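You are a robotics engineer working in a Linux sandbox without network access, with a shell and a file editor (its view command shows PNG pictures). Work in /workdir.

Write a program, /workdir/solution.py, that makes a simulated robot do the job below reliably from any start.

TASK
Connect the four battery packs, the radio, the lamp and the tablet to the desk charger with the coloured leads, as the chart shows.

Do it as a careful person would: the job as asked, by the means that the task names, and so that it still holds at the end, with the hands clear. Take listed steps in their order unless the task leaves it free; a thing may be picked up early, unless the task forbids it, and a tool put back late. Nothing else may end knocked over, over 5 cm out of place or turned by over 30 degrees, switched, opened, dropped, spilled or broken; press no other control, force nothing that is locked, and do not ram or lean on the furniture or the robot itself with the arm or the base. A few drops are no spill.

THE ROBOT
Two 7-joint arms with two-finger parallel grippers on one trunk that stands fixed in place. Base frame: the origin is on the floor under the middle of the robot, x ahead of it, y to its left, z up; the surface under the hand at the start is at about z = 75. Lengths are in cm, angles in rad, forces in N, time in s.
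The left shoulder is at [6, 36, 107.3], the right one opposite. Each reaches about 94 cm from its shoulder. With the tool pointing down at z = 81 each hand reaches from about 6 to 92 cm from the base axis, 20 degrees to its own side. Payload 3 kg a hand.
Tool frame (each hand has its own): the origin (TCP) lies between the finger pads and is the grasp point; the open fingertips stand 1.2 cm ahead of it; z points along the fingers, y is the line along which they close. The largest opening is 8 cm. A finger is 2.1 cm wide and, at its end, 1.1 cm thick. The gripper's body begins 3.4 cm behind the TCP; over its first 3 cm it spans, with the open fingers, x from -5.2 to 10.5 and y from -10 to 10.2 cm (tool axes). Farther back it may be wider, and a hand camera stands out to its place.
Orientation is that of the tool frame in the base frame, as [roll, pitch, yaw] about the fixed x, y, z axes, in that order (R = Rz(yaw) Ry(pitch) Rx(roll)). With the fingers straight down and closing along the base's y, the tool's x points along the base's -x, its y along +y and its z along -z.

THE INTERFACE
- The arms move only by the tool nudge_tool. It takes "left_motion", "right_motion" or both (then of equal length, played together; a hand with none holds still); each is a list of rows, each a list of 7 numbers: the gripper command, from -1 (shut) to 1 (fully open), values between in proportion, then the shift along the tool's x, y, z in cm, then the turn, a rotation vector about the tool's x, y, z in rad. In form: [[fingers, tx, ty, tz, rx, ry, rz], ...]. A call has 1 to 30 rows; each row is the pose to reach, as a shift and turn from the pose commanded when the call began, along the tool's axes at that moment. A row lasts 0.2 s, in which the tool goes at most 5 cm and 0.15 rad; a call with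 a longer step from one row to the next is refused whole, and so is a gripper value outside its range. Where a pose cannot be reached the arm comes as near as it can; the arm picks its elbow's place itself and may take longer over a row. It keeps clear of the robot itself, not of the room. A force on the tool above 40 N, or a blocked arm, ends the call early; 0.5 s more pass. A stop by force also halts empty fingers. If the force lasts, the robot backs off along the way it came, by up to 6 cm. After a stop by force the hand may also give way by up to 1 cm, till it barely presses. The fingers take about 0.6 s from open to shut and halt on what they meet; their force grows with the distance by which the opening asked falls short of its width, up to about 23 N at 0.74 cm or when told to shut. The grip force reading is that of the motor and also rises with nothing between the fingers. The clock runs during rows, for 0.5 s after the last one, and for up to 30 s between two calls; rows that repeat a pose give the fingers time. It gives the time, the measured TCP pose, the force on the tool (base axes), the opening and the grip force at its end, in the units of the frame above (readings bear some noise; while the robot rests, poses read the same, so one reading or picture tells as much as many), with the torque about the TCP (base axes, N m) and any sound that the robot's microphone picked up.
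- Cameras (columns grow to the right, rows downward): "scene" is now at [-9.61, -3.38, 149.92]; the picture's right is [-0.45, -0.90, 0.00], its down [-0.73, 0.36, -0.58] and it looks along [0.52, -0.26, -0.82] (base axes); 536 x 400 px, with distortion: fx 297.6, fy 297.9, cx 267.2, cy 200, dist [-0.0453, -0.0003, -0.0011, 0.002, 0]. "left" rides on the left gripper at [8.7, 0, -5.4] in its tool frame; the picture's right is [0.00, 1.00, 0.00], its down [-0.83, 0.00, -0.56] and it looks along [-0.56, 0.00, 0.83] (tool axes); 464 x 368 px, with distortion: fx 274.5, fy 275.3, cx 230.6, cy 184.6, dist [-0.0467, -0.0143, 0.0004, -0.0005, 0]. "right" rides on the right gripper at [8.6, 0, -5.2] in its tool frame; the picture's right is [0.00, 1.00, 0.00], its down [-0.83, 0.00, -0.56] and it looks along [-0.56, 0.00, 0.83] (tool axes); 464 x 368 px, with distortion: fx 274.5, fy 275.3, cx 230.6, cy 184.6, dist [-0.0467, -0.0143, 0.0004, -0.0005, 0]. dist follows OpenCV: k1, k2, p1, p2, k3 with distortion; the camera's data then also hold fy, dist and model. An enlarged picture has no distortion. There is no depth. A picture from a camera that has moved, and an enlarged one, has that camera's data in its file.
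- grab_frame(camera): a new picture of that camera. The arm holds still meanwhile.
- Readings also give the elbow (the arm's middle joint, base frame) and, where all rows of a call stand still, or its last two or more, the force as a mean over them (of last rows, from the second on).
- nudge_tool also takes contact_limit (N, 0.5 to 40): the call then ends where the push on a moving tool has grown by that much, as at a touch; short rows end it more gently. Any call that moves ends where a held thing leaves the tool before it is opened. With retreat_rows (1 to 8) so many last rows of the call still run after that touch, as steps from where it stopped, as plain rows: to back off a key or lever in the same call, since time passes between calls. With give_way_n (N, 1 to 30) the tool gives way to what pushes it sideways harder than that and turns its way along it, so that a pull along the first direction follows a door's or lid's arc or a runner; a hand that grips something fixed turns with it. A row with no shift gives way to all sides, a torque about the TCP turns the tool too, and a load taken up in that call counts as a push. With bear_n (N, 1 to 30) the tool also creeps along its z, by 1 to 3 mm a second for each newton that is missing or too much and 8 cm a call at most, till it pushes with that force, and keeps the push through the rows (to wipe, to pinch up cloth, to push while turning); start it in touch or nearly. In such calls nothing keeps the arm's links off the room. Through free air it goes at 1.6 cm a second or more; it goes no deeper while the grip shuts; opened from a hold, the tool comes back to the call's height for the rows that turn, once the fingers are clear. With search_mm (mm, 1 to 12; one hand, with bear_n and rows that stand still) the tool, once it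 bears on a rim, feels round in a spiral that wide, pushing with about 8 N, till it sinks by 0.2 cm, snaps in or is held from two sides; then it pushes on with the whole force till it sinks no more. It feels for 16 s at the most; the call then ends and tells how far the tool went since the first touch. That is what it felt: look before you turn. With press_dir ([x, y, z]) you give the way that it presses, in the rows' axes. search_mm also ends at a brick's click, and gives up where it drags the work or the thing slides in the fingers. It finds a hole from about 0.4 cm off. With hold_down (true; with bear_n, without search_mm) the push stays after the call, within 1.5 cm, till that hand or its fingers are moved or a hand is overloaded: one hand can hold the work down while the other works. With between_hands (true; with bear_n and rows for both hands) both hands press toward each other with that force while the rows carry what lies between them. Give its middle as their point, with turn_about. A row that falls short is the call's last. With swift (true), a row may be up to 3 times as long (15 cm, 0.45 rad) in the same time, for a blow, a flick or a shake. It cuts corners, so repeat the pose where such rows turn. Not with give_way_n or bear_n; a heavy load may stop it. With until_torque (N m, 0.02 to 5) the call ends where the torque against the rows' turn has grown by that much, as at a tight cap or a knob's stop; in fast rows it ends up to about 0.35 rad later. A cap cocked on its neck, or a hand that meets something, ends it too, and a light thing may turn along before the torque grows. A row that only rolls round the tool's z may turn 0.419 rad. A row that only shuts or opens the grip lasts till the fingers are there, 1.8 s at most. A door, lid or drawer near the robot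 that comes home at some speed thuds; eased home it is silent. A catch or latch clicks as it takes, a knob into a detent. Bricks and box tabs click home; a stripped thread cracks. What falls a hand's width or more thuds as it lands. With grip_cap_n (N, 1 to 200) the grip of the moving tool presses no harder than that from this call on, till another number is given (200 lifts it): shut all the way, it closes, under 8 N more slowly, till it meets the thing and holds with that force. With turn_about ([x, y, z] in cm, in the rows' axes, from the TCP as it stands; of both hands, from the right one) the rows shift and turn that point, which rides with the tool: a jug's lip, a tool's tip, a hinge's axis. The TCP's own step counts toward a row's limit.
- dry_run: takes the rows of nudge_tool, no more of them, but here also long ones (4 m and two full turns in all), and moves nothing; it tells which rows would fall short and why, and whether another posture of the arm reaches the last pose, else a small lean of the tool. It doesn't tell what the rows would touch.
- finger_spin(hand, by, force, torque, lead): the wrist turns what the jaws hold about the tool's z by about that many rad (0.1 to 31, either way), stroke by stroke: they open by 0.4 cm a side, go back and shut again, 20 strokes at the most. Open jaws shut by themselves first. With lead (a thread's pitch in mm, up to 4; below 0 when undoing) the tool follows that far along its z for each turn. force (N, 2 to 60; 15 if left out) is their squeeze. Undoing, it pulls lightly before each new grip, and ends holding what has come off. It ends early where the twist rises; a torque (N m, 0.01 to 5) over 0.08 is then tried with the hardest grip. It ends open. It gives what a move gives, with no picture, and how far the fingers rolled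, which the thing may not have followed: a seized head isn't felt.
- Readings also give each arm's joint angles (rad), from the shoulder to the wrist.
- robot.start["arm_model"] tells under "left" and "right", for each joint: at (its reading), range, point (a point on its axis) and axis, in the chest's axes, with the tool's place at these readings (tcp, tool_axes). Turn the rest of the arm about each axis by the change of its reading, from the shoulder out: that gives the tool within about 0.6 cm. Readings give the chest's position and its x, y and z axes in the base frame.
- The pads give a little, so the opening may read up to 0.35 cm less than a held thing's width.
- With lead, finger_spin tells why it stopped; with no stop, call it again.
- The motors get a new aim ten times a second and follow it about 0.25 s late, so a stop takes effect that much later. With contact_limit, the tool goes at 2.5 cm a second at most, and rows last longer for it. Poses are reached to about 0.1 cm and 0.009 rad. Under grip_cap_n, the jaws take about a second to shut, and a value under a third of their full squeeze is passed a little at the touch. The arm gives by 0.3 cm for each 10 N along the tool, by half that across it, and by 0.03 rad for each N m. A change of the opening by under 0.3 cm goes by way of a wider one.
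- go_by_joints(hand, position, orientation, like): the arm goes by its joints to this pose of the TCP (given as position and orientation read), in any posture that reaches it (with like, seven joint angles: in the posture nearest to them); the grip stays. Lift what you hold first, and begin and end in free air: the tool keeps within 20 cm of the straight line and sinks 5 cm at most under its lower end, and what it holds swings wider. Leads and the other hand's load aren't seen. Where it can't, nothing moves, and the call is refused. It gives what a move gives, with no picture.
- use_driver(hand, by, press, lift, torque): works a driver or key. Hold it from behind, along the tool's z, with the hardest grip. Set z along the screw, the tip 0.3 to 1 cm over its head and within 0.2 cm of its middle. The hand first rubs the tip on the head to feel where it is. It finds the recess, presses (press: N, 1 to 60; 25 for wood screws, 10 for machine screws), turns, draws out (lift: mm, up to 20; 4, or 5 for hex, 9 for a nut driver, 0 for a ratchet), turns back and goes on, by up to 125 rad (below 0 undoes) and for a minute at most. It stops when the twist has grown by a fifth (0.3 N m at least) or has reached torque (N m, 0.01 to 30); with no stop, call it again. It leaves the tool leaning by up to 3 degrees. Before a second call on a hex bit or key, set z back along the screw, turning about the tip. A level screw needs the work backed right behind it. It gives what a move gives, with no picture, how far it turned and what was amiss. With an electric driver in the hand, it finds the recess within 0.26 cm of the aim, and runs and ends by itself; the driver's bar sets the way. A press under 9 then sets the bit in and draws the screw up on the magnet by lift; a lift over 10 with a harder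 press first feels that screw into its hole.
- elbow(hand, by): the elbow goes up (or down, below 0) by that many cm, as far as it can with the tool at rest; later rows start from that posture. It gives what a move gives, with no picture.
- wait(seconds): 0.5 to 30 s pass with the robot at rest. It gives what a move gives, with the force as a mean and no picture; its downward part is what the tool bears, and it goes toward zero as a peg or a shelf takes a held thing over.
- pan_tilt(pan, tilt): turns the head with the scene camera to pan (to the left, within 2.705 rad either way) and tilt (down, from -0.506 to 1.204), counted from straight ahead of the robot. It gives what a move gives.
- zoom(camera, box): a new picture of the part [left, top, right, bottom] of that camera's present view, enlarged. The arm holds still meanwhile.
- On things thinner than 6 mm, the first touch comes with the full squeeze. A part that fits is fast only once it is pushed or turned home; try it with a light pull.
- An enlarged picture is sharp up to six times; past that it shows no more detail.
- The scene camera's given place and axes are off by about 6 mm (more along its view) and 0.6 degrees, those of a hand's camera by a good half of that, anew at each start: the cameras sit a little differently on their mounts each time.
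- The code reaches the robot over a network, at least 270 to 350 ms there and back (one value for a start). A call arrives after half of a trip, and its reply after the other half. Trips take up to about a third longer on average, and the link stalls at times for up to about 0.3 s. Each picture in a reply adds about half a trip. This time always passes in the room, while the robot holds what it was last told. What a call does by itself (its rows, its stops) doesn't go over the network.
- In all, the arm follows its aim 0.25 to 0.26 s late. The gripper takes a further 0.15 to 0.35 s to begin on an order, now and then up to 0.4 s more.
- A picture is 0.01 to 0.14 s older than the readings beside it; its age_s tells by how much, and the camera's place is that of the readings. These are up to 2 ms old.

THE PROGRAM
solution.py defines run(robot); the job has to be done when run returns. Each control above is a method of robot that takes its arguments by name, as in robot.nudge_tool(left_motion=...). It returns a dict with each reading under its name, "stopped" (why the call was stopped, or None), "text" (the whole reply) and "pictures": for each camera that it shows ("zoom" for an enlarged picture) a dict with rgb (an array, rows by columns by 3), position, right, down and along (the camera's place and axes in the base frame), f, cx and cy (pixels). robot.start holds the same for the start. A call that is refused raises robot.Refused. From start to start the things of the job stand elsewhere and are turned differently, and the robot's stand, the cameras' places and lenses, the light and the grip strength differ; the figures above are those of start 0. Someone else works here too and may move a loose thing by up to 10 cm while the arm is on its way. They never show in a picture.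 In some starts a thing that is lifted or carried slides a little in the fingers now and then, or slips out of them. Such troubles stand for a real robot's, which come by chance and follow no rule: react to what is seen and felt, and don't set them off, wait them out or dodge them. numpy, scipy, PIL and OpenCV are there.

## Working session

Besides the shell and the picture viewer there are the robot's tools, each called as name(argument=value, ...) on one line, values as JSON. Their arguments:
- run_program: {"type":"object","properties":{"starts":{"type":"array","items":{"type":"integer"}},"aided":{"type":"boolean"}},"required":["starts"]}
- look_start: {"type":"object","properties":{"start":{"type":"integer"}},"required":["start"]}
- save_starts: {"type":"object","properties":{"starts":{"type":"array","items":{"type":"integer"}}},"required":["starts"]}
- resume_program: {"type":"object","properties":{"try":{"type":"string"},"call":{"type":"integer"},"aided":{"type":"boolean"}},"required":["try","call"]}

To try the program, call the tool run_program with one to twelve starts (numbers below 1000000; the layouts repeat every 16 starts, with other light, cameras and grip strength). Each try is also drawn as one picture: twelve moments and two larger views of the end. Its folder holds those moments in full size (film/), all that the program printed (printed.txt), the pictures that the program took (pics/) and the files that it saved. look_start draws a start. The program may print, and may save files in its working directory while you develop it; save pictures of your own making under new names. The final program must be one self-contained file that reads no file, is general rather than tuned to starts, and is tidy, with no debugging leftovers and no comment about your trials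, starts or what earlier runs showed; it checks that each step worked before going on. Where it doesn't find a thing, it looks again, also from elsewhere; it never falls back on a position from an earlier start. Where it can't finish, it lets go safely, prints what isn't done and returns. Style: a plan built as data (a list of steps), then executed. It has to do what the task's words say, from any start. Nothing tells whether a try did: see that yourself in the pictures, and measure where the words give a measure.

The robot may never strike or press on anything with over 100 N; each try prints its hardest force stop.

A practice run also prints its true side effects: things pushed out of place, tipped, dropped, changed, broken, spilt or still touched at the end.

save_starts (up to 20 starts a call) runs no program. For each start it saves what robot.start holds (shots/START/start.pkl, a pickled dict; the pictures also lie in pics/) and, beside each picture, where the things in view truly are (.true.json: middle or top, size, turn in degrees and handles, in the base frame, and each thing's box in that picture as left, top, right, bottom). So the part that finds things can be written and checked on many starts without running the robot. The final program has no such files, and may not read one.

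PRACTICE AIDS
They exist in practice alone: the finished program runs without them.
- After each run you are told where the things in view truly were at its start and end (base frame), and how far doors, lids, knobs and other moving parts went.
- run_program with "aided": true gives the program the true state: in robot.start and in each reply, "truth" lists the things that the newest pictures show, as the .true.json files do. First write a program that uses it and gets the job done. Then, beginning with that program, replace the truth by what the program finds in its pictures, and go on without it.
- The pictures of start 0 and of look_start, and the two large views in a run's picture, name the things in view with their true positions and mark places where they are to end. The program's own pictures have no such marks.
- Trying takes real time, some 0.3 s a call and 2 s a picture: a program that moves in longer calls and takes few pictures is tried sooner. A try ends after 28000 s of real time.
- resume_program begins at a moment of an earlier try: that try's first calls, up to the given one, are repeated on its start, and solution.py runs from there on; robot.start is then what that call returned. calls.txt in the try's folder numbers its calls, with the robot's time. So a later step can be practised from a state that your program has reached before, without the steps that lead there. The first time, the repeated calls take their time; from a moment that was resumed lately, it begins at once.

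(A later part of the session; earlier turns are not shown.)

```bash
cd /workdir && cat src/50_job.py
```

```text
# ---------------------------------------------------------------- the work

# where the sockets are looked at from: place along the row from the packs' middle, yaw, pitch, roll
STATIONS = ((0, 0, -0.1, 0), (-2, 0.5, 0.4, -0.25), (1, -0.2, 0.35, 0), (-10, -0.6, 0.1, 0.2), (-20, 0, 0.45, 0),
            (-23, 0.7, 0.1, -0.2), (-30, -0.7, 0.1, 0.25), (-42, -0.3, 0.35, 0.1), (-38, 0.3, 0.3, 0.2),
            (-50, -0.1, 0.4, 0.15), (-52, -0.6, 0.1, 0), (-54, -0.3, 0.2, 0.25))
MORE_STATIONS = ((-54, -0.2, 0.45, 0.25), (-46, 0, 0.2, 0.1), (-36, -0.2, 0.45, 0), (-26, 0.2, 0.3, 0),
                 (-16, -0.2, 0.3, 0), (-4, 0, 0.45, 0), (1, 0.2, 0.3, -0.1))
OVERVIEWS = ((42, -15, 112), (50, 0, 114), (36, 0, 110), (55, -15, 116))
HOVER, CARRY_HEIGHT, FREEING_LIFT, TOW_PULL, SNAG_FORCE = 4.5, 8.0, 17.0, 14.0, 2.2
UPRIGHT = attitude(0, -0.1)


class Blocked(Trouble):
    """No grasp reaches the plug where it lies."""


class Askew(Trouble):
    """The plug stands on its side."""


class Lost(Trouble):
    """The plug isn't in any picture."""


def within_reach(position, rotation):
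    """The pose, drawn toward the shoulder if the arm would be stretched, or away from it if the arm would be cramped."""
    toward = (SHOULDER - position) * (1, 1, 0)
    shift = 1.2 * max(0, 2.5 - spare_reach(position, rotation)) - max(0, 13 - spare_fold(position, rotation))
    return position + toward / np.linalg.norm(toward) * shift, rotation


class Worker:
    """Does the steps of the plan with the right hand."""

    def __init__(self, robot):
        self.robot, self.hand = robot, Hand(robot, "right")
        self.desk = self.tint = self.held = None
        self.colour_of, self.partner, self.order = {}, {}, ()

    # ---- getting to know the desk

    def make_room(self):
        """Takes the left hand out of the way."""
        left = Hand(self.robot, "left")
        left.move((np.array([38, left.position[1], 110]), attitude()), [30, 48, 108], step=4)

    def survey(self):
        """Finds the sockets and reads the chart."""
        for place in OVERVIEWS:
            self.hand.move((place, attitude()))
            packs = find_packs(self.hand.picture())
            if packs is not None and self.find_sockets(packs):
                return self.read_chart()
        raise Trouble("the sockets weren't found")

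    def find_sockets(self, packs):
        hand, views = self.hand, []
        face, middle, height = packs + SOCKET_HEIGHT * UP
        hand.arm.wall = middle - WALL_BESIDE_PACKS
        hand.reach(hand.aim, (np.array([face - 14, middle - 4, height + 20]), attitude(0, 0.2)))
        for stations in (STATIONS, MORE_STATIONS):
            for along, *angles in stations:
                target = np.array([face, middle + along, height])
                pose = within_reach(*pose_to_see(target - 1.4 * UP, 19, attitude(*angles)))
                with contextlib.suppress(Awkward):
                    hand.reach(hand.aim, pose, then=[(pose[0] + 4 * LEFT, UPRIGHT)])
                    views.append(hand.picture(target, 22))
            for band, scatter in ((2.0, 1.5), (1.0, 0.4), (1.0, 0.25)):
                sightings = [s for view in views
                             for s in spot_sockets(view, face, (middle - 66, middle + 10), (height - band, height + band))]
                groups = group_sightings(sightings, scatter) if sightings else []
                if len(groups) < 6:
                    break
                hand.mount, places = calibrate(groups, hand.mount)
                face, _, height = np.median(places, 0)
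                for view in views:
                    view.set_mount(hand.mount)
            else:
                sockets = name_sockets(groups, places)
                if sockets:
                    self.desk = Desk(sockets)
                    hand.arm.wall = self.desk.wall
                    log("DESK", hand.mount, self.desk.face, self.desk.top, places.T); keep("desk", (hand.mount, sockets))  #DBG
                    return True
        hand.shift(15 * UP)
        return False

    def read_chart(self):
        for back, aside, pitch in ((30, 0, 0.5), (28, 6, 0.45), (32, -6, 0.55), (34, -12, 0.5), (34, 12, 0.5), (24, 0, 0.35)):
            middle = self.desk.sockets["port A"] + (18, aside - 1, 15)
            self.travel(middle + (-back, 0, 22), attitude(0, pitch), opening=8)
            chart = read_chart(self.hand.picture(middle, 54), middle)
            log("CHART", chart)  #DBG
            if chart:
                for colour, (port, device) in chart.items():
                    self.colour_of.update({port: colour, device: colour})
                    self.partner.update({port: device, device: port})
                    self.desk.expect_loop(colour, (port, device))
                return
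        raise Trouble("the chart couldn't be read")

    # ---- moving and looking

    def upright(self, position):
        """A pose near this place, in the open and with the wrist well bent, from which the arm can go anywhere."""
        x, y, z = position
        x = np.clip(x, SHOULDER[0] + 28, self.desk.face - 13)
        return self.desk.off_the_wall(np.array([x, y, max(z, self.desk.top + CARRY_HEIGHT)]), UPRIGHT)

    def travel(self, position, rotation, step=3.0, then=(), **options):
        """Up, across and down again, clear of the devices and the wall; true if the hand got there."""
        hand = self.hand
        rise = self.desk.top + CARRY_HEIGHT - hand.aim[0][2]
        if rise > 1 and options.get("opening", 0) > hand.opening:
            hand.shift(rise * UP, step=1.0, rest=0)
        if angle_between(hand.aim[1], UPRIGHT) > 0.3 or hand.arm.slack(hand.joints) < 0.3:
            try:
                if not self.cross(self.upright(hand.aim[0]), step=step, **options):
                    return False
            except Awkward:
                self.unwind()
        then = [*then, self.upright(position)]
        try:
            return self.cross((position, rotation), step=step, then=then, **options)
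        except Awkward:
            return (self.cross(self.upright(position), step=step, **options)
                    and self.cross((position, rotation), step=step, then=then, **options))

    def cross(self, goal, step, **options):
        hand, desk = self.hand, self.desk
        for z in desk.top + CARRY_HEIGHT + np.arange(0, 19, 3):
            ends = [(np.array([*at[:2], max(at[2], z)]), turned) for at, turned in (hand.aim, goal)]
            across = [desk.off_the_wall(*pose) for pose in ends[:1] + poses_along(ends[0], ends[1:], step - 0.5)]
            if desk.room(*map(np.array, zip(*across)), np.full(len(across), hand.width)).min() > 0.8:
                break
        return hand.reach(*across, goal, step=step, **options)

    def unwind(self):
        """Rises, and goes by the joints to an easy posture from one that leads nowhere."""
        hand, desk = self.hand, self.desk
        log("UNWIND")  #DBG
        x, y, _ = self.upright(hand.aim[0])[0]
        hand.move(np.array([x, y, desk.top + 18]), step=2.0)
        pose = desk.off_the_wall(np.array([desk.face - 15, y, desk.top + 18]), UPRIGHT, 5.0)
        hand.go_by_joints(pose, hand.arm.easy_posture(pose, hand.joints))

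    def look(self, target=None, span=None, ignored=None):
        """A picture with its colours sorted, but not within the `ignored` hulls: the devices and their plugs."""
        view, desk = self.hand.picture(target, span), self.desk
        view.hidden += desk.shapes() + [plug.corners(0.2) for plug in desk.plugged.values()] if ignored is None else ignored
        table = desk.table[::5, ::5]
        if self.tint is None:
            shade, seen = view.sample(table)
            self.tint = np.median(shade[seen], 0)
            log("TINT", self.tint); keep("tint", self.tint)  #DBG
        return view.sort_colours(self.tint, table)

    def look_down(self, place, height, span=None):
        """A picture of the table around a place, from nearly straight above."""
        desk, rotation = self.desk, attitude(0, -0.25)
        eye = np.array([min(place[0] - 0.2 * height, desk.face - 12), place[1], desk.top + height])
        self.travel(*desk.off_the_wall(*within_reach(eye - rotation @ CAMERA_IN_TOOL, rotation)), opening=8)
        view = self.look(place if span else None, span)
        desk.note_leads(view)
        return view

    def sockets_for(self, colour):
        return [socket for socket, its in self.colour_of.items() if its == colour]

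    def loose(self, colour):
        """The sockets that still wait for a plug of this colour."""
        return [socket for socket in self.sockets_for(colour) if socket not in self.desk.plugged]

    def leads_before(self, colour):
        """The sockets of each lead that is connected before this one."""
        return [self.sockets_for(other) for other in COLOURS if other not in self.order[self.order.index(colour):]]

    def in_the_way(self, socket, leads):
        """How far the plug for this socket, or its cable near it, lies within the loops of these leads."""
        if socket not in self.desk.lying:
            return -np.inf
        return self.desk.intrusion(leads, np.array([self.desk.lying[socket].point(along) for along in (0.5, -4, -8)])).max()

    def connected(self):
        """The sockets of each lead that is plugged in at both ends."""
        return [self.sockets_for(colour) for colour in COLOURS if not self.loose(colour)]

    def open_leads(self):
        return [colour for colour in COLOURS if self.loose(colour)]

    def note_plugs(self, colour, spotted):
        """Keeps where the loose plugs of a lead lie; gives the sockets whose plugs were among the spotted."""
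        sockets = self.loose(colour)
        plugs = best_plugs(spotted, [PLUG_FOR[socket] for socket in sockets])

        def strayed(order):
            return sum(np.linalg.norm(plug.middle - self.desk.lying[socket].middle)
                       for socket, plug in zip(sockets, order) if plug and socket in self.desk.lying)

        if PLUG_FOR[sockets[0]] == "round":
            plugs = min(itertools.permutations(plugs), key=strayed)
        found = {socket: plug for socket, plug in zip(sockets, plugs) if plug}
        self.desk.lying.update(found)
        log("  found", found)  #DBG
        return list(found)

    def scan(self, colours, closer=False):
        """Looks over the whole table for the loose plugs of these leads."""
        desk = self.desk
        height, rows, count = (24, (-8, -21), 4) if closer else (30, (-15.5,), 3)
        places = grid(desk.face + np.array(rows), np.linspace(desk.wall + 14, desk.edge - 14, count), desk.top).reshape(-1, 3)
        if abs(places[-1, 1] - self.hand.position[1]) < abs(places[0, 1] - self.hand.position[1]):
            places = places[::-1]
        return self.look_for(colours, places, height)

    def look_for(self, colours, places, height):
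        """Looks down at these places for the loose plugs of these leads; gives the sockets whose plugs were seen."""
        desk, spotted = self.desk, {colour: [] for colour in colours}
        for place in places:
            with contextlib.suppress(Awkward):
                view = self.look_down(place, height)
                for colour in colours:
                    kinds = [PLUG_FOR[socket] for socket in self.loose(colour)]
                    spotted[colour] += spot_plugs(view, colour, kinds, desk.table[:, desk.around(place, 21)[1]])
        return [socket for colour in colours for socket in self.note_plugs(colour, spotted[colour])]

    def find_plugs(self):
        """Finds all loose plugs, with a closer look if one is missing."""
        colours = self.open_leads()
        if len(self.scan(colours)) < sum(len(self.loose(colour)) for colour in colours):
            self.scan(colours, closer=True)

    def locate(self, socket):
        """The plug for this socket in a fresh picture from above, and that picture."""
        colour, desk = self.colour_of[socket], self.desk
        kinds = [PLUG_FOR[its] for its in self.loose(colour)]
        for closer in (None, False, True):
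            if closer is not None and socket not in self.scan([colour], closer):
                continue
            for _ in range(2 if socket in self.desk.lying else 0):
                place = self.desk.lying[socket].middle
                view = self.look_down(place, 24, 26)
                if socket not in self.note_plugs(colour, spot_plugs(view, colour, kinds, desk.table[desk.around(place, 14)])):
                    break
                if np.linalg.norm(self.desk.lying[socket].middle - place) < 5:
                    return self.desk.lying[socket], view
        raise Lost("its plug wasn't found")

    # ---- handling a plug

    def pick(self, socket, goal, misses):
        """Takes the plug for this socket from the table, in a grip that suits the `goal` socket if there is one."""
        hand, desk = self.hand, self.desk
        plug, above = self.locate(socket)
        grasp, most_pitch = self.approach(plug, goal, misses)
        views = [above, self.look(plug.middle, 9)]
        lying, leaning = (fit_plug(plug, views, spread) for spread in (LYING, LEANING))
        closer = leaning if leaning.match > lying.match + 0.04 else lying
        log("    second look", lying, leaning)  #DBG
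        if closer.match < 0.4:
            raise Trouble("the plug isn't where it was seen")
        if closer.match > 0.7:
            plug, grasp = closer, plan_grasp(desk, closer, goal, misses, most_pitch) or grasp
        on_edge = plug.kind == "round" and abs(leaning.roll) > 0.3
        if not self.close_on(grasp, plug.width, 0.37 if on_edge else 0.0):
            if plug.kind != "round" and abs(hand.width + 0.08 - plug.height) < 0.15:
                self.turn_over(socket, plug, misses)
                raise Askew("the plug stands on its side")
            hand.grip(max(hand.width, plug.width) + 1)
            raise Trouble("the fingers don't hold it alone")
        held = plug.seen_from(hand.position, hand.rotation)
        along = held.axes[:, 0] * (1, 0, 1) / np.hypot(*held.axes[::2, 0])
        self.held = held.at(held.point(-1.4) * (1, 0, 1) + 1.4 * along, np.c_[along, LEFT, np.cross(along, LEFT)])
        self.held.spin = np.pi / 4 * (hand.width > plug.width + 0.1)
        back = max(0, plug.point(plug.tip)[0] - (desk.face - 4))
        hand.move(hand.aim[0] + 1.3 * UP, hand.aim[0] + (-back, 0, 1.8), step=0.5, rest=0, contact_limit=SNAG_FORCE)
        if self.in_the_way(socket, self.connected()) > 1:
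            self.free_lead(socket)

    def approach(self, plug, goal, misses):
        """Brings the hand over a plug, with less pitch if the arm is cramped; gives the grasp and the pitch allowed."""
        for most_pitch in (0.6, 0.25, 0.1, -0.1):
            grasp = plan_grasp(self.desk, plug, goal, misses, most_pitch)
            if grasp:
                with contextlib.suppress(Awkward):
                    self.hover(grasp)
                    return grasp, most_pitch
< truncated lines 289-312 >
...(self, socket):
        """Lifts the held plug high, so that its lead slips out from under others, unless it is plugged in."""
        hand, desk = self.hand, self.desk
        if self.anchor(socket) is None:
            log("FREE")  #DBG
            low = self.upright(hand.aim[0] + 4 * FORWARD)
            if self.travel(*low, step=2.0, contact_limit=SNAG_FORCE):
                tip_up = attitude(0, np.clip(self.held_pitch() + 0.1, 0, 0.45))
                tilted = desk.off_the_wall(low[0] + 2 * UP, tip_up)
                with contextlib.suppress(Awkward):
                    hand.reach(low, tilted, low[0] + FREEING_LIFT * UP, step=2.0, contact_limit=SNAG_FORCE)
                    hand.move(tilted, low, step=1.5)
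            self.check_hold()

    def hover(self, grasp, then=()):
        if not self.travel(grasp.position + HOVER * UP, grasp.rotation, opening=grasp.opening, then=[grasp.position, *then]):
            raise Trouble("the hand didn't get over the plug")

    def close_on(self, grasp, width, excess=0.1):
        """Comes down around a plug or cable of that width and shuts the fingers; true if they hold just that."""
        hand = self.hand
        hand.move((grasp.position + HOVER * UP, grasp.rotation), grasp.position + 1.5 * UP, opening=grasp.opening, step=1.2, rest=2)
        if hand.settle(grasp.position, step=0.2, contact_limit=2.5) and abs(hand.position[2] - grasp.position[2]) > 0.05:
            hand.settle(contact_limit=2.5)
        log("    touch off", hand.position - grasp.position)  #DBG
        if hand.position[2] > grasp.position[2] + 0.45:
            raise Trouble("something is under the fingers")
        slant = abs(hand.rotation[2, 1])
        while hand.opening > width + 2.2 or slant > 0.05 and hand.opening > width + 0.31:
            narrower = max(width + 0.3, hand.opening - 1.6)
            hand.shift(-UP * (hand.opening - narrower) / 2 * slant, opening=narrower, rest=1, contact_limit=6)
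        hand.grip(0)
        return -0.27 < hand.width - width < excess

    def drag_out(self, socket, misses):
        """Draws a plug that the fingers can't get at into the open by its cable."""
        hand, desk, plug = self.hand, self.desk, self.desk.lying[socket]
        self.look_down(plug.point(-7), 30)
        drag = plan_drag(desk, plug, self.anchor(socket), misses - 1)
        if drag is None:
            raise Trouble("its cable is out of the hand's reach")
        grasp, poses, drawn = drag
        self.hover(grasp, then=poses[-1:])
        if not self.close_on(grasp._replace(position=grasp.position - 0.07 * UP), 2 * CABLE_RADIUS):
            self.let_go(hand.width + 1)
            raise Trouble("the fingers don't hold its cable alone")
        if hand.follow(poses, contact_limit=SNAG_FORCE):
            desk.lying[socket] = drawn
        hand.shift(-0.8 * UP, step=0.3, contact_limit=2.5)
        self.let_go(1.2)

    def anchor(self, socket):
        """Where the other end of this socket's lead is plugged in, or None."""
        partner = self.desk.plugged.get(self.partner[socket])
        return partner.middle if partner else None

    def carry(self, socket, position, rotation):
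        """Brings the held plug there; if its cable catches, goes back, frees the lead and tries once more."""
        start = self.hand.aim
        for last_try in (False, True):
            arrived = self.travel(position, rotation, step=2.0, contact_limit=SNAG_FORCE)
            self.check_hold()
            if arrived:
                return
            log("CAUGHT")  #DBG
            self.travel(*self.upright(start[0]), step=2.0, contact_limit=SNAG_FORCE)
            if not last_try:
                self.free_lead(socket)
        raise Trouble("the lead or the hand caught on something")

    def check_hold(self):
        if self.hand.width < self.held.width - 0.4:
            raise Trouble("the plug slipped out")
        if self.hand.width > self.held.width + self.held.spin / 2 + 0.1:
            raise Trouble("something is caught beside the plug")

    def tow(self, socket, other):
        """Draws the lead's other plug into the open by the held one."""
        desk, start = self.desk, other.middle
        side = 1 if start[1] < (desk.wall + desk.edge) / 2 else -1
        back = min(start[0] - max(desk.face - 31, SHOULDER[0] + 28), CABLE_LENGTH)
        across = np.sqrt((CABLE_LENGTH + 3 + TOW_PULL) ** 2 - back ** 2)
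        goal = np.array([start[0] - back, np.clip(start[1] + side * across, desk.wall + 13, desk.edge), desk.top + CARRY_HEIGHT])
        self.carry(socket, goal, attitude(0, 0.1))
        toward = (goal - start) * (1, 1, 0)
        distance = np.linalg.norm(toward)
        return other.at(other.front + toward / distance * max(0, distance - CABLE_LENGTH - 3), other.axes)

    def examine(self, socket, least_patch):
        """Sees how the plug sits in the fingers, with the table behind it."""
        hand, desk = self.hand, self.desk
        place = np.array([desk.face - 13, desk.sockets[socket][1], desk.top + CARRY_HEIGHT])
        self.carry(socket, *desk.off_the_wall(place, UPRIGHT))
        self.held.spin *= hand.width > self.held.width + 0.1
        expected = self.held.carried_by(hand.position, hand.rotation)
        seen = fit_plug(expected, [self.look(expected.middle, 6, []).doubt_around(expected)], HELD)
        log("    held", expected, "->", seen, "by", expected.axes.T @ (seen.front - expected.front))  #DBG
        if seen.match < 0.6:
            raise Trouble("the plug isn't seen between the fingers")
        self.held = seen.seen_from(hand.position, hand.rotation)
        log("    patch", round(patch(self.held), 2), "lean", desk.way_in(self.held, socket))  #DBG
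        if patch(self.held) < least_patch or desk.way_in(self.held, socket) is None:
            raise Trouble("the plug needs a better grip")

    def held_pitch(self):
        """The hand's pitch at which the held plug is level."""
        return np.arctan2(self.held.axes[2, 0], -self.held.axes[0, 0])

    def push_in(self, socket):
        """Pushes the held plug into the socket; true if it snapped in, else it is drawn back."""
        hand, desk, held = self.hand, self.desk, self.held
        axes = level(*LEANS[desk.way_in(held, socket)])
        ready = held.hand_pose(desk.sockets[socket] - held.tip * axes[:, 0] - (0.9, 0, 0.05), axes)
        hand.reach(hand.aim, desk.off_the_wall(ready[0] + (-3, 0, 1), ready[1]), step=1.5, rest=0,
                   then=[ready, ready[0] + 2 * FORWARD, self.upright(ready[0])])
        if not hand.move(ready, step=0.6, rest=2, contact_limit=5):
            hand.shift(-3 * FORWARD, step=0.4)
            return False
        hand.settle()
        self.check_hold()
        hand.shift((held.tip + 1.8) * FORWARD, step=0.15, contact_limit=16)
        log("    pushed", hand.sounds, held.carried_by(hand.position, hand.rotation).front - desk.sockets[socket])  #DBG
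        if "snap" not in hand.sounds:
            self.check_hold()
            hand.move(hand.aim[0], rest=1, bear_n=18, search_mm=3, press_dir=[float(v) for v in FORWARD @ hand.rotation])
            log("    searched", hand.sounds, held.carried_by(hand.position, hand.rotation).front - desk.sockets[socket])  #DBG
        if "snap" in hand.sounds:
            return True
        hand.shift(-3 * FORWARD, step=0.4)
        return False

    def let_go(self, opening, way=UP):
        """Opens the fingers and draws them off what they held."""
        self.hand.grip(opening)
        self.held = None
        self.hand.shift(2.2 * way, step=0.5, rest=0)

    def put_down(self, socket, near=None):
        """Lays the held plug on a free part of the table, near the hand or near a given place."""
        hand, desk, held = self.hand, self.desk, self.held
        if hand.width > held.height - 0.3:
            spot = desk.free_spot(held.colour, hand.position if near is None else near, self.anchor(socket)) - 0.7 * FORWARD
            pitch = np.clip(self.held_pitch(), 0, 0.45)
            with contextlib.suppress(Awkward):
                self.travel(spot + (tip_depth(pitch) + 2.5) * UP, attitude(0, pitch), step=2.0, contact_limit=SNAG_FORCE, then=[spot])
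        self.lower(socket)

    def lower(self, socket):
        """Sets the held plug on the table under the hand."""
        hand = self.hand
        lowest = finger_points(hand.position, hand.rotation, hand.width)[:, 2].min()
        hand.shift((self.desk.top + 0.1 - lowest) * UP, step=0.3, contact_limit=2.5)
        self.desk.lying[socket] = self.held.carried_by(hand.position, hand.rotation)
        self.let_go(self.held.width + 0.8)

    def slide_back(self, socket):
        """Takes the held plug low over the table to a place outside the loops that come before its own."""
        hand, desk = self.hand, self.desk
        others = [plug for its, plug in self.desk.lying.items() if its != socket]
        spot = desk.parking_spot(self.desk.lying[socket], self.leads_before(self.held.colour), others)
        log("    spot", spot, "from", self.desk.lying[socket].middle)  #DBG
        pitch = np.clip(self.held_pitch(), 0, 0.45)
        goal = spot - 0.7 * FORWARD + (tip_depth(pitch) + 1.8) * UP, attitude(0, pitch)
        way = [desk.off_the_wall(*pose, 0.6) for pose in poses_along(hand.aim, [goal], 1.0)]
        arrived = hand.reach(hand.aim, *way, step=1.5, contact_limit=SNAG_FORCE)
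        self.check_hold()
        if not arrived:
            raise Trouble("the lead or the hand caught on something")
        self.lower(socket)

    def seat(self, socket):
        """Puts the held plug into the socket and lets go of it."""
        desk, colour = self.desk, self.held.colour
        for least_patch in (WEAK_PATCH, FIRM_PATCH):
            self.examine(socket, least_patch)
            if self.push_in(socket):
                desk.plugged[socket] = self.held.at(desk.sockets[socket], np.eye(3))
                del desk.lying[socket]
                if not self.loose(colour):
                    desk.leads[colour] = desk.loops[colour].copy()
                log("DONE", socket)  #DBG
                return self.let_go(self.held.width + 0.3, -self.hand.rotation[:, 2])
        raise Trouble("the plug didn't snap in")

    def with_plug(self, socket, goal, action, tries):
        """Takes the plug for this socket and acts with it; after a trouble it tries again in another way."""
        misses = 0
        for _ in range(tries):
            log("STEP", action.__name__, socket, self.colour_of[socket], "misses", misses)  #DBG
            try:
                self.pick(socket, goal, misses)
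                return action(socket)
            except Lost:
                raise
            except Trouble as trouble:
                log("TROUBLE", trouble)  #DBG
                last = trouble
            misses = 0 if self.held else misses + 1
            if self.held:
                self.put_down(socket)
            elif isinstance(last, Blocked) or misses % 2 == 0 and not isinstance(last, Askew):
                try:
                    self.drag_out(socket, misses)
                except Trouble as trouble:
                    log("TROUBLE in drag", trouble)  #DBG
                    last = trouble
        raise last

    def deliver(self, socket):
        """Seats the held plug, after towing the lead's other end out if the hand couldn't get at that."""
        desk, partner = self.desk, self.partner[socket]
        other = desk.lying.get(partner)
        if other and not plan_grasp(desk, left_lying(other, desk.sockets[socket]), partner):
            if other.middle[1] < desk.wall + 20 or not plan_drag(desk, other, desk.sockets[socket]):
                with contextlib.suppress(Awkward):
                    self.desk.lying[partner] = self.tow(socket, other)
        self.seat(socket)

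    # ---- the steps

    def plug_in(self, socket):
        """Brings the right plug to this socket and pushes it home."""
        self.with_plug(socket, socket, self.deliver, tries=6)

    def park(self, socket):
        """Takes the plug for this socket out of the way of the leads that come before its own."""
        self.with_plug(socket, None, self.slide_back, tries=3)

    def make_way(self, socket):
        """Parks the plugs that have come to lie where the loop of this socket's lead will be."""
        desk, colour = self.desk, self.colour_of[socket]
        lead, later = self.sockets_for(colour), [other for other in self.order[self.order.index(colour) + 1:] if self.loose(other)]
        middle = np.array([desk.face - 14, np.mean([desk.sockets[its][1] for its in lead]), desk.top])
        for its in self.look_for(later, [middle], 30) if later else ():
            if self.in_the_way(its, [lead]) > 1.5:
                log("MAKE WAY", its, round(float(self.in_the_way(its, [lead])), 1))  #DBG
                with contextlib.suppress(Trouble):
                    self.park(its)

    def inspect(self):
        """Looks at every plug in its socket, from more sides if in doubt; one that isn't there counts as loose again."""
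        desk, self.hand.heard_pop = self.desk, False
        for group in (DEVICES[:4], PORTS[:4], PORTS[4:], DEVICES[4:6], DEVICES[6:]):
            doubts = {socket: 1.0 for socket in group if socket in desk.plugged}
            for offset, pitch in (((1.5, 0, 13), -0.25), ((3, 0, 16), 0.1), ((0, 3, 21), 0.0)):
                with contextlib.suppress(Awkward):
                    if doubts:
                        middle = np.mean([desk.plugged[socket].middle for socket in doubts], 0)
                        self.travel(*desk.off_the_wall(*within_reach(middle + offset, attitude(0, pitch))), opening=8)
                        view = self.look(middle, 18, desk.shapes())
                        doubts = {socket: doubt - self.looks_home(socket, view) for socket, doubt in doubts.items()}
                        doubts = {socket: doubt for socket, doubt in doubts.items() if doubt > 0}
            for socket in doubts:
                del desk.plugged[socket]

    def looks_home(self, socket, view):
        """1 if the picture shows the plug right in its socket, 0.5 if it shows it about there, else 0."""
        seen = fit_plug(self.desk.plugged[socket], [view], SEATED)
        inward, aside, _ = seen.front - self.desk.sockets[socket]
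        log("CHECK", socket, seen, seen.front - self.desk.sockets[socket])  #DBG
        if seen.match > 0.33 and inward > -0.25 and abs(aside) < 0.2:
            return 1.0
        return 0.5 * (seen.match > 0.15 and inward > -0.4)

    def withdraw(self):
        """Takes the hand away from the work, empty."""
        if self.held:
            self.put_down(next(s for s in self.loose(self.held.colour) if PLUG_FOR[s] == self.held.kind))
        if self.desk:
            try:
                self.travel(self.desk.sockets["port A"] + (-20, 0, 26), attitude(), opening=8)
            except Awkward:
                self.hand.shift(10 * UP)
```

```bash
cd /workdir && sed -n 280,316p src/50_job.py && cat src/60_plan.py && cat src/40_desk.py && cat t37.py
```

```text
    def approach(self, plug, goal, misses):
        """Brings the hand over a plug, with less pitch if the arm is cramped; gives the grasp and the pitch allowed."""
        for most_pitch in (0.6, 0.25, 0.1, -0.1):
            grasp = plan_grasp(self.desk, plug, goal, misses, most_pitch)
            if grasp:
                with contextlib.suppress(Awkward):
                    self.hover(grasp)
                    return grasp, most_pitch
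        raise Blocked("the plug lies out of the hand's reach")

    def turn_over(self, socket, plug, attempt):
        """Gets a plug that the fingers hold on its side to lie flat: takes the twist out of its cable, or tips it over."""
        hand, anchor = self.hand, self.anchor(socket)
        if anchor is None or attempt % 3 == 2:
            return self.topple(plug, (-1) ** attempt)
        log("UNTWIST")  #DBG
        self.held = plug.seen_from(hand.position, hand.rotation)
        hand.shift(1.8 * UP, step=0.5, rest=0, contact_limit=SNAG_FORCE)
        self.put_down(socket, anchor - (18, np.copysign(12, plug.middle[1] - anchor[1]), 0))

    def topple(self, plug, side):
        """Opens the fingers and tips over the plug between them."""
        hand, desk = self.hand, self.desk
        log("TOPPLE")  #DBG
        hand.grip(plug.width + 1)
        lowest = finger_points(*hand.aim, hand.width)[:, 2].min()
        start = hand.aim[0] + (desk.top + 0.65 * plug.width - lowest) * UP
        sweep = side * (hand.width / 2 + 1.2) * hand.rotation[:, 1] * (1, 1, 0)
        end = start + sweep if desk.room(start + sweep, hand.rotation, hand.width) > 0.2 else start - sweep
        hand.move(start, end, step=0.4, contact_limit=SNAG_FORCE)

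    def free_lead(self, socket):
        """Lifts the held plug high, so that its lead slips out from under others, unless it is plugged in."""
        hand, desk = self.hand, self.desk
        if self.anchor(socket) is None:
            log("FREE")  #DBG
# ---------------------------------------------------------------- the plan

Step = namedtuple("Step", "action socket")
ROUNDS = 5


def order_ends(worker, colour):
    """The lead's two sockets in the order that disturbs its other end least; round plugs may swap sockets."""
    desk, lying = worker.desk, worker.desk.lying
    sockets = worker.loose(colour)
    if sum(socket in lying for socket in sockets) < 2:
        return sorted(sockets, key=lambda socket: socket not in lying)
    plugs = [lying[socket] for socket in sockets]
    options = []
    for pairing in (plugs, plugs[::-1]) if plugs[0].kind == "round" else (plugs,):
        for (first, plug), (second, other) in itertools.permutations(zip(sockets, pairing)):
            goal = desk.sockets[first]
            before, between, after = plug.middle[1] - other.middle[1], goal[1] - other.middle[1], goal[1] - desk.sockets[second][1]
            cost = 2 * (before * between < 0) + 0.7 * (between * after < 0) + max(0, abs(between) - 15) / 6
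            cost += 3 * (before * between < 0 and between * after < 0)
            cost += (abs(between) < 3) * (6 if other.middle[0] > desk.face - 8 else 1.5)
            grasps = plan_grasp(desk, plug, first), plan_grasp(desk, left_lying(other, goal), second)
            cost += (grasps[0].cost if grasps[0] else 50) + (grasps[1].cost if grasps[1] else 5)
            options.append((cost, {first: plug, second: other}))
    log("ENDS", colour, [(round(float(c), 1), [(s, round(float(p.middle[1]), 1)) for s, p in o.items()]) for c, o in options])  #DBG
    best = min(options, key=lambda option: option[0])[1]
    lying.update(best)
    return list(best)


def hindrance(worker, earlier, later):
    """How much harder it is to take up a lead that lies under a later one."""
    desk = worker.desk
    cost = min(3, np.sum(desk.cuts(earlier) & (desk.leads[later] > 0.6)) / 12)
    for plug in filter(None, map(worker.desk.lying.get, worker.loose(earlier))):
        zone = plug.front + grid(np.linspace(-3, 0.5, 15), np.linspace(-1.8, 1.8, 19), 0) @ plug.axes.T
        cost += 10 * desk.look_up(desk.leads[later], zone).mean()
    return cost


def order_leads(worker):
    """The open leads in the order in which the fewest plugs have to make way for the others' loops."""
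    colours = worker.open_leads()
    pairs = list(itertools.permutations(colours, 2))
    hindrances = {pair: hindrance(worker, *pair) for pair in pairs}
    depths = {(earlier, socket): worker.in_the_way(socket, [worker.sockets_for(earlier)])
              for earlier, later in pairs for socket in worker.loose(later)}
    sockets = {colour: worker.loose(colour) for colour in colours}

    def cost(order):
        retreats = [max(depths[earlier, socket] for earlier in order[:number])
                    for number, colour in enumerate(order) if number for socket in sockets[colour]]
        return sum(1 + retreat / 6 for retreat in retreats if retreat > 0) + sum(map(hindrances.get, itertools.combinations(order, 2)))

    order = min(itertools.permutations(colours), key=cost)
    log("ORDER", order, round(float(cost(order)), 1), {p: round(float(hindrances[p]), 1) for p in itertools.combinations(order, 2) if hindrances[p] > 0.3})  #DBG
    return order


def plan_parking(worker):
    """A step for each plug that would get under the loop of an earlier lead; the farthest back go first."""
    worker.order = order_leads(worker)
    sockets = [socket for colour in worker.order for socket in worker.loose(colour)
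               if worker.in_the_way(socket, worker.leads_before(colour)) > 0]
    sockets.sort(key=lambda socket: worker.desk.lying[socket].middle[0])
    log("PARK", [(s, worker.colour_of[s], round(float(worker.in_the_way(s, worker.leads_before(worker.colour_of[s]))), 1)) for s in sockets])  #DBG
    return [Step(Worker.park, socket) for socket in sockets]


def plan_leads(worker):
    """For each open socket, lead by lead: clear the place for the lead's loop, then put the plug in."""
    worker.order = order_leads(worker)
    sockets = [socket for colour in worker.order for socket in order_ends(worker, colour)]
    log("PLAN", sockets)  #DBG
    return [Step(action, socket) for socket in sockets for action in (Worker.make_way, Worker.plug_in)]


def execute(worker, plan):
    """Does the steps in their order; breaks off if a plug is heard to come out of its socket."""
    for step in plan:
        if worker.hand.heard_pop:
            return
        try:
            step.action(worker, step.socket)
        except Trouble as trouble:
            print(f"{step.socket}: {trouble}")
            log("GAVE UP", step, trouble)  #DBG


def run(robot):
    worker = Worker(robot)
    try:
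        worker.make_room()
        worker.survey()
        for _ in range(ROUNDS):
            if worker.open_leads():
                for planner in (plan_parking, plan_leads):
                    worker.find_plugs()
                    execute(worker, planner(worker))
                worker.inspect()
    except (Trouble, robot.Refused) as trouble:
        print("Stopped:", trouble)
        log(traceback.format_exc())  #DBG
    with contextlib.suppress(Trouble):
        worker.withdraw()
    missing = [socket for socket in PLUG_FOR if not worker.desk or socket not in worker.desk.plugged]
    print("Not connected: " + ", ".join(missing) if missing else "All leads are connected.")
    log("END", missing)  #DBG
# ---------------------------------------------------------------- the desk

SHOULDER = np.array([6.0, -36.0, 107.3])
SOCKET_HEIGHT, CABLE_LENGTH, WALL_BESIDE_TABLET, WALL_BESIDE_PACKS = 3.6, 38.5, 8.9, 68.0

# first and last socket of a thing, how far it reaches beyond them, how far behind the faces it begins, its height
BLOCKS = (("pack 1", "pack 4", 2.0, 0.0, 7.2), ("port 1", "port C", 2.8, 0.0, 6.7), ("radio", "radio", 4.2, 0.0, 8.6),
          ("lamp", "lamp", 3.2, 0.0, 5.6), ("lamp", "lamp", 1.0, 0.3, 11.3), ("lamp", "lamp", 2.0, 0.6, 11.3),
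          ("lamp", "lamp", 3.0, 1.2, 11.3), ("tablet", "tablet", 4.4, 0.0, 6.0),
          ("tablet", "tablet", 4.4, 1.7, 7.0), ("tablet", "tablet", 4.4, 3.2, 8.3), ("tablet", "tablet", 4.4, 4.5, 9.8),
          ("pack 1", "tablet", 0.0, 11.0, 32.0))

# turns of a plug (yaw, pitch, roll) with which it still goes into its socket, the straightest first
LEANS = ((0, 0, 0), (0, 0.04, 0), (0, 0, -0.07), (-0.06, 0, 0.06), (-0.11, 0, 0.12), (-0.12, 0, 0.14),
         (0, 0.09, 0), (0, 0.04, -0.13), (-0.12, 0.04, 0.14), (-0.1, 0.07, 0.15))


def hand_hull():
    """Points on the gripper's body, its camera and the wrist, in the tool frame."""
    middle = ((1.6, 2.35), (2.45, 2.5), (3.45, 3.0), (4.25, 3.65), (5.2, 4.55), (5.2, 7.0))
    sides = ((1.6, 2.55), (2.5, 2.9), (3.3, 3.3), (4.3, 4.3), (4.6, 5.3), (4.6, 7.0))
    ends = ((1.6, 3.0), (2.5, 3.3), (3.25, 4.05), (4.0, 5.0), (4.0, 7.5))
    body = [(side * x, y, -back) for y in np.linspace(-9.6, 9.6, 17) for side in (1, -1)
            for x, back in (middle if abs(y) < 2.5 else sides if abs(y) < 7 else ends)]
    camera = [(x, y, -back) for x, back in ((8.0, 3.9), (10.4, 5.55), (10.4, 8.0)) for y in (-2.5, 0, 2.5)]
    wrist = [heading(np.arange(12) * np.pi / 6) * radius - back * UP for radius, back in ((6.0, 14), (7.5, 23))]
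    return np.concatenate([body, camera, grid([-2, 2], [-10.2, 10.2], -9).reshape(-1, 3), *wrist])


HULL = hand_hull()


def hull_points(positions, rotations):
    return positions[..., None, :] + HULL @ np.swapaxes(rotations, -1, -2)


def finger_points(positions, rotations, openings):
    """Points on the fingers, for one pose or for many."""
    finger = np.array([(x, y, z) for x in (-PAD_HALF_WIDTH, PAD_HALF_WIDTH)
                       for y, z in ((0, PAD_REACH), (FINGER_THICKNESS, PAD_REACH), (0, 0), (1.4, 0), (2.4, -1.6))])
    finger = finger + np.multiply.outer(openings, LEFT / 2)[..., None, :]
    return positions[..., None, :] + np.concatenate([finger, finger * (1, -1, 1)], -2) @ np.swapaxes(rotations, -1, -2)


def spare_reach(positions, rotations):
    """How much farther the arm could stretch."""
    along = rotations[..., 2]
    wrist = positions - 21.0 * along - SHOULDER
    ahead = (wrist * along).sum(-1)
    return 71.0 - np.hypot(np.sqrt((wrist * wrist).sum(-1) - ahead * ahead) - 8.8, ahead)


def spare_fold(positions, rotations):
    """How much closer to the shoulder the wrist could come."""
    return np.linalg.norm((positions - 21.0 * rotations[..., 2] - SHOULDER)[..., :2], axis=-1) - 19.5


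class Desk:
    """The devices and the wall as the sockets place them, and what is plugged in."""

    def __init__(self, sockets):
        self.sockets, self.plugged, self.lying = sockets, {}, {}
        self.face, _, height = np.median(list(sockets.values()), 0)
        self.top, self.wall = height - SOCKET_HEIGHT, sockets["tablet"][1] - WALL_BESIDE_TABLET
        self.edge = sockets["pack 1"][1] + 8.5
        self.table = grid(np.arange(self.face - 33, self.face - 0.4, MAP_STEP),
                          np.arange(self.wall + 0.2, self.edge, MAP_STEP), self.top)
        self.leads = {colour: np.zeros(self.table.shape[:2], np.float32) for colour in COLOURS}
        self.loops = {}
        self.blocks = [((self.face + behind, sockets[last][1] - beyond, 0),
                        (self.face + 40, sockets[first][1] + beyond, self.top + tall))
                       for first, last, beyond, behind, tall in BLOCKS]
        self.blocks.append(((-100, -200, 0), (200, self.wall, 300)))

    def room(self, positions, rotations, openings, plugs=True):
        """How far the hand stays from the devices, the wall and the plugs in their sockets."""
        points = np.concatenate([hull_points(positions, rotations), finger_points(positions, rotations, openings)], -2)
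        blocks = list(self.blocks)
        for plug in self.plugged.values() if plugs else ():
            corners = plug.corners()
            blocks.append(((corners[:, 0].min() - BOOT_LENGTH, corners[:, 1].min(), 0), corners.max(0)))
        points = np.moveaxis(points, -1, 0).astype(np.float32, order="C")
        room = np.inf
        for low, high in np.array(blocks, np.float32):
            x, y, z = (np.maximum(start - along, along - end) for along, start, end in zip(points, low, high))
            room = np.minimum(room, np.maximum(np.maximum(x, y), z).min(-1))
        return room

    def shapes(self):
        """The corners of boxes that hold the devices."""
        return [grid([low[0] - 0.5, low[0] + 8], [low[1] - 0.6, high[1] + 0.6], [self.top, high[2]]).reshape(-1, 3)
                for low, high in self.blocks[:-2]]

    def off_the_wall(self, position, rotation, margin=1.2):
        """The pose, shifted to the left if the hand would come closer to the wall."""
        return position + LEFT * max(0, self.wall + margin - hull_points(position, rotation)[:, 1].min()), rotation

    def way_in(self, held, socket):
        """The number of the first lean with which the hand can bring the held plug home, or None."""
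        for number, lean in enumerate(LEANS):
            position, rotation = held.hand_pose(self.sockets[socket], level(*lean))
            clear = hull_points(position, rotation)[:, 2].min() > self.top + 0.6 and spare_reach(position, rotation) > 0
            if clear and self.room(position, rotation, held.width, plugs=False) > 0.2:
                return number
        return None

    def around(self, place, reach):
        """The slices of the table's grid within `reach` of a place."""
        middle = (place[:2] - self.table[0, 0, :2]) / MAP_STEP
        return tuple(slice(int(np.clip(at - reach / MAP_STEP, 0, size - 2)), int(max(2, at + reach / MAP_STEP)))
                     for at, size in zip(middle, self.table.shape))

    def note_leads(self, view):
        """Takes over from a picture from above where the leads lie."""
        blocked, seen = view.sample(self.table + 0.3 * UP, view.blocked)
        seen &= blocked == 0
        pixels = view.project(self.table + 0.3 * UP).astype(np.float32)
        for colour, lead in self.leads.items():
            lead[seen] = cv2.remap(view.masks[colour], pixels, None, cv2.INTER_LINEAR)[seen]

    def cuts(self, colour):
        """A map of where this lead is seen cut in two, as by another one that lies on it."""
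        pieces, count = ndimage.label(self.leads[colour] > (0.6 if colour == "black" else 0.35), np.ones((3, 3)))
        pieces *= (np.bincount(pieces.ravel()) > (130 if colour == "black" else 60))[pieces]
        return ndimage.maximum_filter(pieces, 17) > ndimage.minimum_filter(np.where(pieces, pieces, count + 1), 17)

    def loop(self, sockets):
        """Points along a lead as it will lie when it is in both sockets."""
        ends = np.array([self.sockets[socket] for socket in sockets])
        half = abs(ends[0, 1] - ends[1, 1]) / 2
        depth = np.sqrt(max(9, 2 * (CABLE_LENGTH / np.pi) ** 2 - half ** 2))
        return ends.mean(0) - 3.3 * FORWARD - (depth, half, 0) * heading(np.linspace(-np.pi / 2, np.pi / 2, 40))

    def expect_loop(self, colour, sockets):
        line = np.round((self.loop(sockets) - self.table[0, 0])[:, 1::-1] / MAP_STEP).astype(np.int32)
        self.loops[colour] = cv2.polylines(np.zeros_like(self.leads[colour]), [line], False, 1.0, 4)

    def sweep(self, sockets, ys):
        """How far before the faces a lead in these sockets can come to lie, at these places along the row."""
        first, second = (self.sockets[socket][1] for socket in sockets)
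        half = abs(first - second) / 2
        share = np.maximum(0, 1 - ((ys - (first + second) / 2) / (half + 4)) ** 2)
        return (share > 0) * (3.3 + np.sqrt(share * ((CABLE_LENGTH / 2) ** 2 - half ** 2 - SOCKET_HEIGHT ** 2)))

    def intrusion(self, leads, points):
        """How far these points on the table lie within the loops of leads, each given by its sockets."""
        depth = np.max([np.zeros(points.shape[:-1]), *(self.sweep(sockets, points[..., 1]) for sockets in leads)], 0)
        return np.where(depth > 0, points[..., 0] - (self.face - depth), -np.inf)

    def look_up(self, image, points):
        """The values of a map of the table at these points."""
        at = np.round((points[..., :2] - self.table[0, 0, :2]) / MAP_STEP).astype(int)
        at = np.clip(at, 0, np.array(image.shape) - 1)
        return image[at[..., 0], at[..., 1]]

    def spots(self, depth, step):
        """Places on the table, clear of the devices and the wall, up to `depth` before the sockets."""
        return grid(np.arange(self.face - depth, self.face - 7, step), np.arange(self.wall + 11.5, self.edge - 4, step),
                    self.top).reshape(-1, 3)

    def crowding(self, colour, places):
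        """How bad these places are for a plug: other leads lie or will lie there, or the hand has little room."""
        others = sum(lead + 0.5 * self.loops[other] for other, lead in self.leads.items() if other != colour)
        crowd = ndimage.uniform_filter(others, (45, 45)) + 0.5 * ndimage.uniform_filter(others, (20, 20))
        return (60 * self.look_up(crowd, places) + 2 * np.maximum(0, self.wall + 13 - places[:, 1])
                + 1.5 * np.maximum(0, places[:, 0] - (self.face - 8))
                + 0.06 * np.maximum(0, 8 - spare_fold(places - 0.7 * FORWARD, attitude(0, 0.45))) ** 2)

    def free_spot(self, colour, near, anchor):
        """A place for a plug in the open, near a place and not too far from the plug at `anchor`, if there is one."""
        spots = self.spots(23, 0.5)
        cost = self.crowding(colour, spots) + 0.25 * np.linalg.norm((spots - near)[:, :2], axis=1)
        if anchor is not None:
            cost += np.maximum(0, np.linalg.norm(spots - anchor, axis=1) - 0.7 * CABLE_LENGTH)
        return spots[cost.argmin()]

    def parking_spot(self, plug, leads, others):
        """A place behind a plug for it to wait, outside the loops of `leads` and apart from the `others`."""
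        spots = self.spots(25, 0.5)
        cost = self.crowding(plug.colour, spots) + np.abs(spots - plug.middle) @ (0.15, 0.3, 0)
        cost += 3 * np.maximum(0, self.intrusion(leads, spots + 2.4 * FORWARD))
        for other in others:
            apart = (spots - other.middle)[:, :2]
            if other.colour == plug.colour:
                cost += 1.5 * np.maximum(0, 4.5 - apart[:, 1] * np.sign(plug.middle[1] - other.middle[1]))
            else:
                cost += 2 * np.maximum(0, 4.5 - np.linalg.norm(apart, axis=1))
        return spots[cost.argmin()]
from dev import *
from multiprocessing import Pool
log=lambda *a:None
CH={'red': ('port 4', 'pack 3'), 'orange': ('port A', 'lamp'), 'yellow': ('port 3', 'pack 4'), 'green': ('port C', 'tablet'), 'blue': ('port 2', 'pack 1'), 'purple': ('port B', 'radio'), 'black': ('port 1', 'pack 2')}
def steps(d):
    lines=open(f'runs/{d}/log.txt').read().split('\n'); done=set(); out=[]
    for i,l in enumerate(lines):
        if l.startswith('DONE'): done.add(l[5:])
        m=re.match(r'STEP (\w+) (.*) (\w+) misses',l)
        if m:
            j=next((k for k in range(i+1,len(lines)) if lines[k].startswith('STEP')),len(lines)); pic=None; plug=None
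            for x in lines[i:j]:
                if x.strip().startswith('grasp'):
                    g=re.match(r'\s+grasp (\w+) (\w+) \[(.*?)\] ypr \[(.*?)\]',x); plug=Plug(g[1],g[2],np.array(g[3].split(),float),Rotation.from_euler('ZYX',np.array(g[4].split(),float)).as_matrix()); break
                p=re.match(r'\s+PIC (\d+)',x)
                if p: pic=int(p[1])
            ev=[re.sub('TROUBLE |the ','',x)[:14] for x in lines[i:j] if re.match('TROUBLE|CAUGHT|FREE|DONE',x)]
            if plug and pic is not None: out.append((m[1],m[2],pic,plug,[c for c,s in CH.items() if set(s)<=done],set(done),ev))
    return out
def prep(d,pic,done,desk,tint):
    v=V(d,pic); v.hidden=v.hidden[:4]+desk.shapes()+[Plug('x',PLUG_FOR[s],desk.sockets[s],np.eye(3)).corners(0.2) for s in done]
    v.sort_colours(tint,desk.table[::5,::5])
    for l in desk.leads.values(): l[:]=0
    desk.note_leads(v); return v
def one(d):
    tint=pickle.load(open(f'runs/{d}/tint.pkl','rb')); desk=Desk(pickle.load(open(f'runs/{d}/desk.pkl','rb'))[1]); res=[]; n=0
    for act,sock,pic,plug,con,done,ev in steps(d):
        if not con: continue
        prep(d,pic,done,desk,tint); t=threaded(desk,plug,con); n+=1
        dep=desk.intrusion([CH[c] for c in con],np.array([plug.point(a) for a in (0.5,-4,-8)])).max()
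        if t or any(e[:4] in('CAUG','FREE','lead') for e in ev): res.append(f"{d[:3]}_{d[9:]}:{pic} {act[:3]} {sock} {plug.colour} thr {t:.1f} dep {dep:.1f} {','.join(e[:5] for e in ev)}")
    return res,n
if __name__=='__main__':
    r=Pool(2).map(one,[d[5:] for d in sorted(glob.glob(f'runs/{sys.argv[1]}_start*'))])
    print('\n'.join(sum((x[0] for x in r),[]))); print(sum(x[1] for x in r))
```

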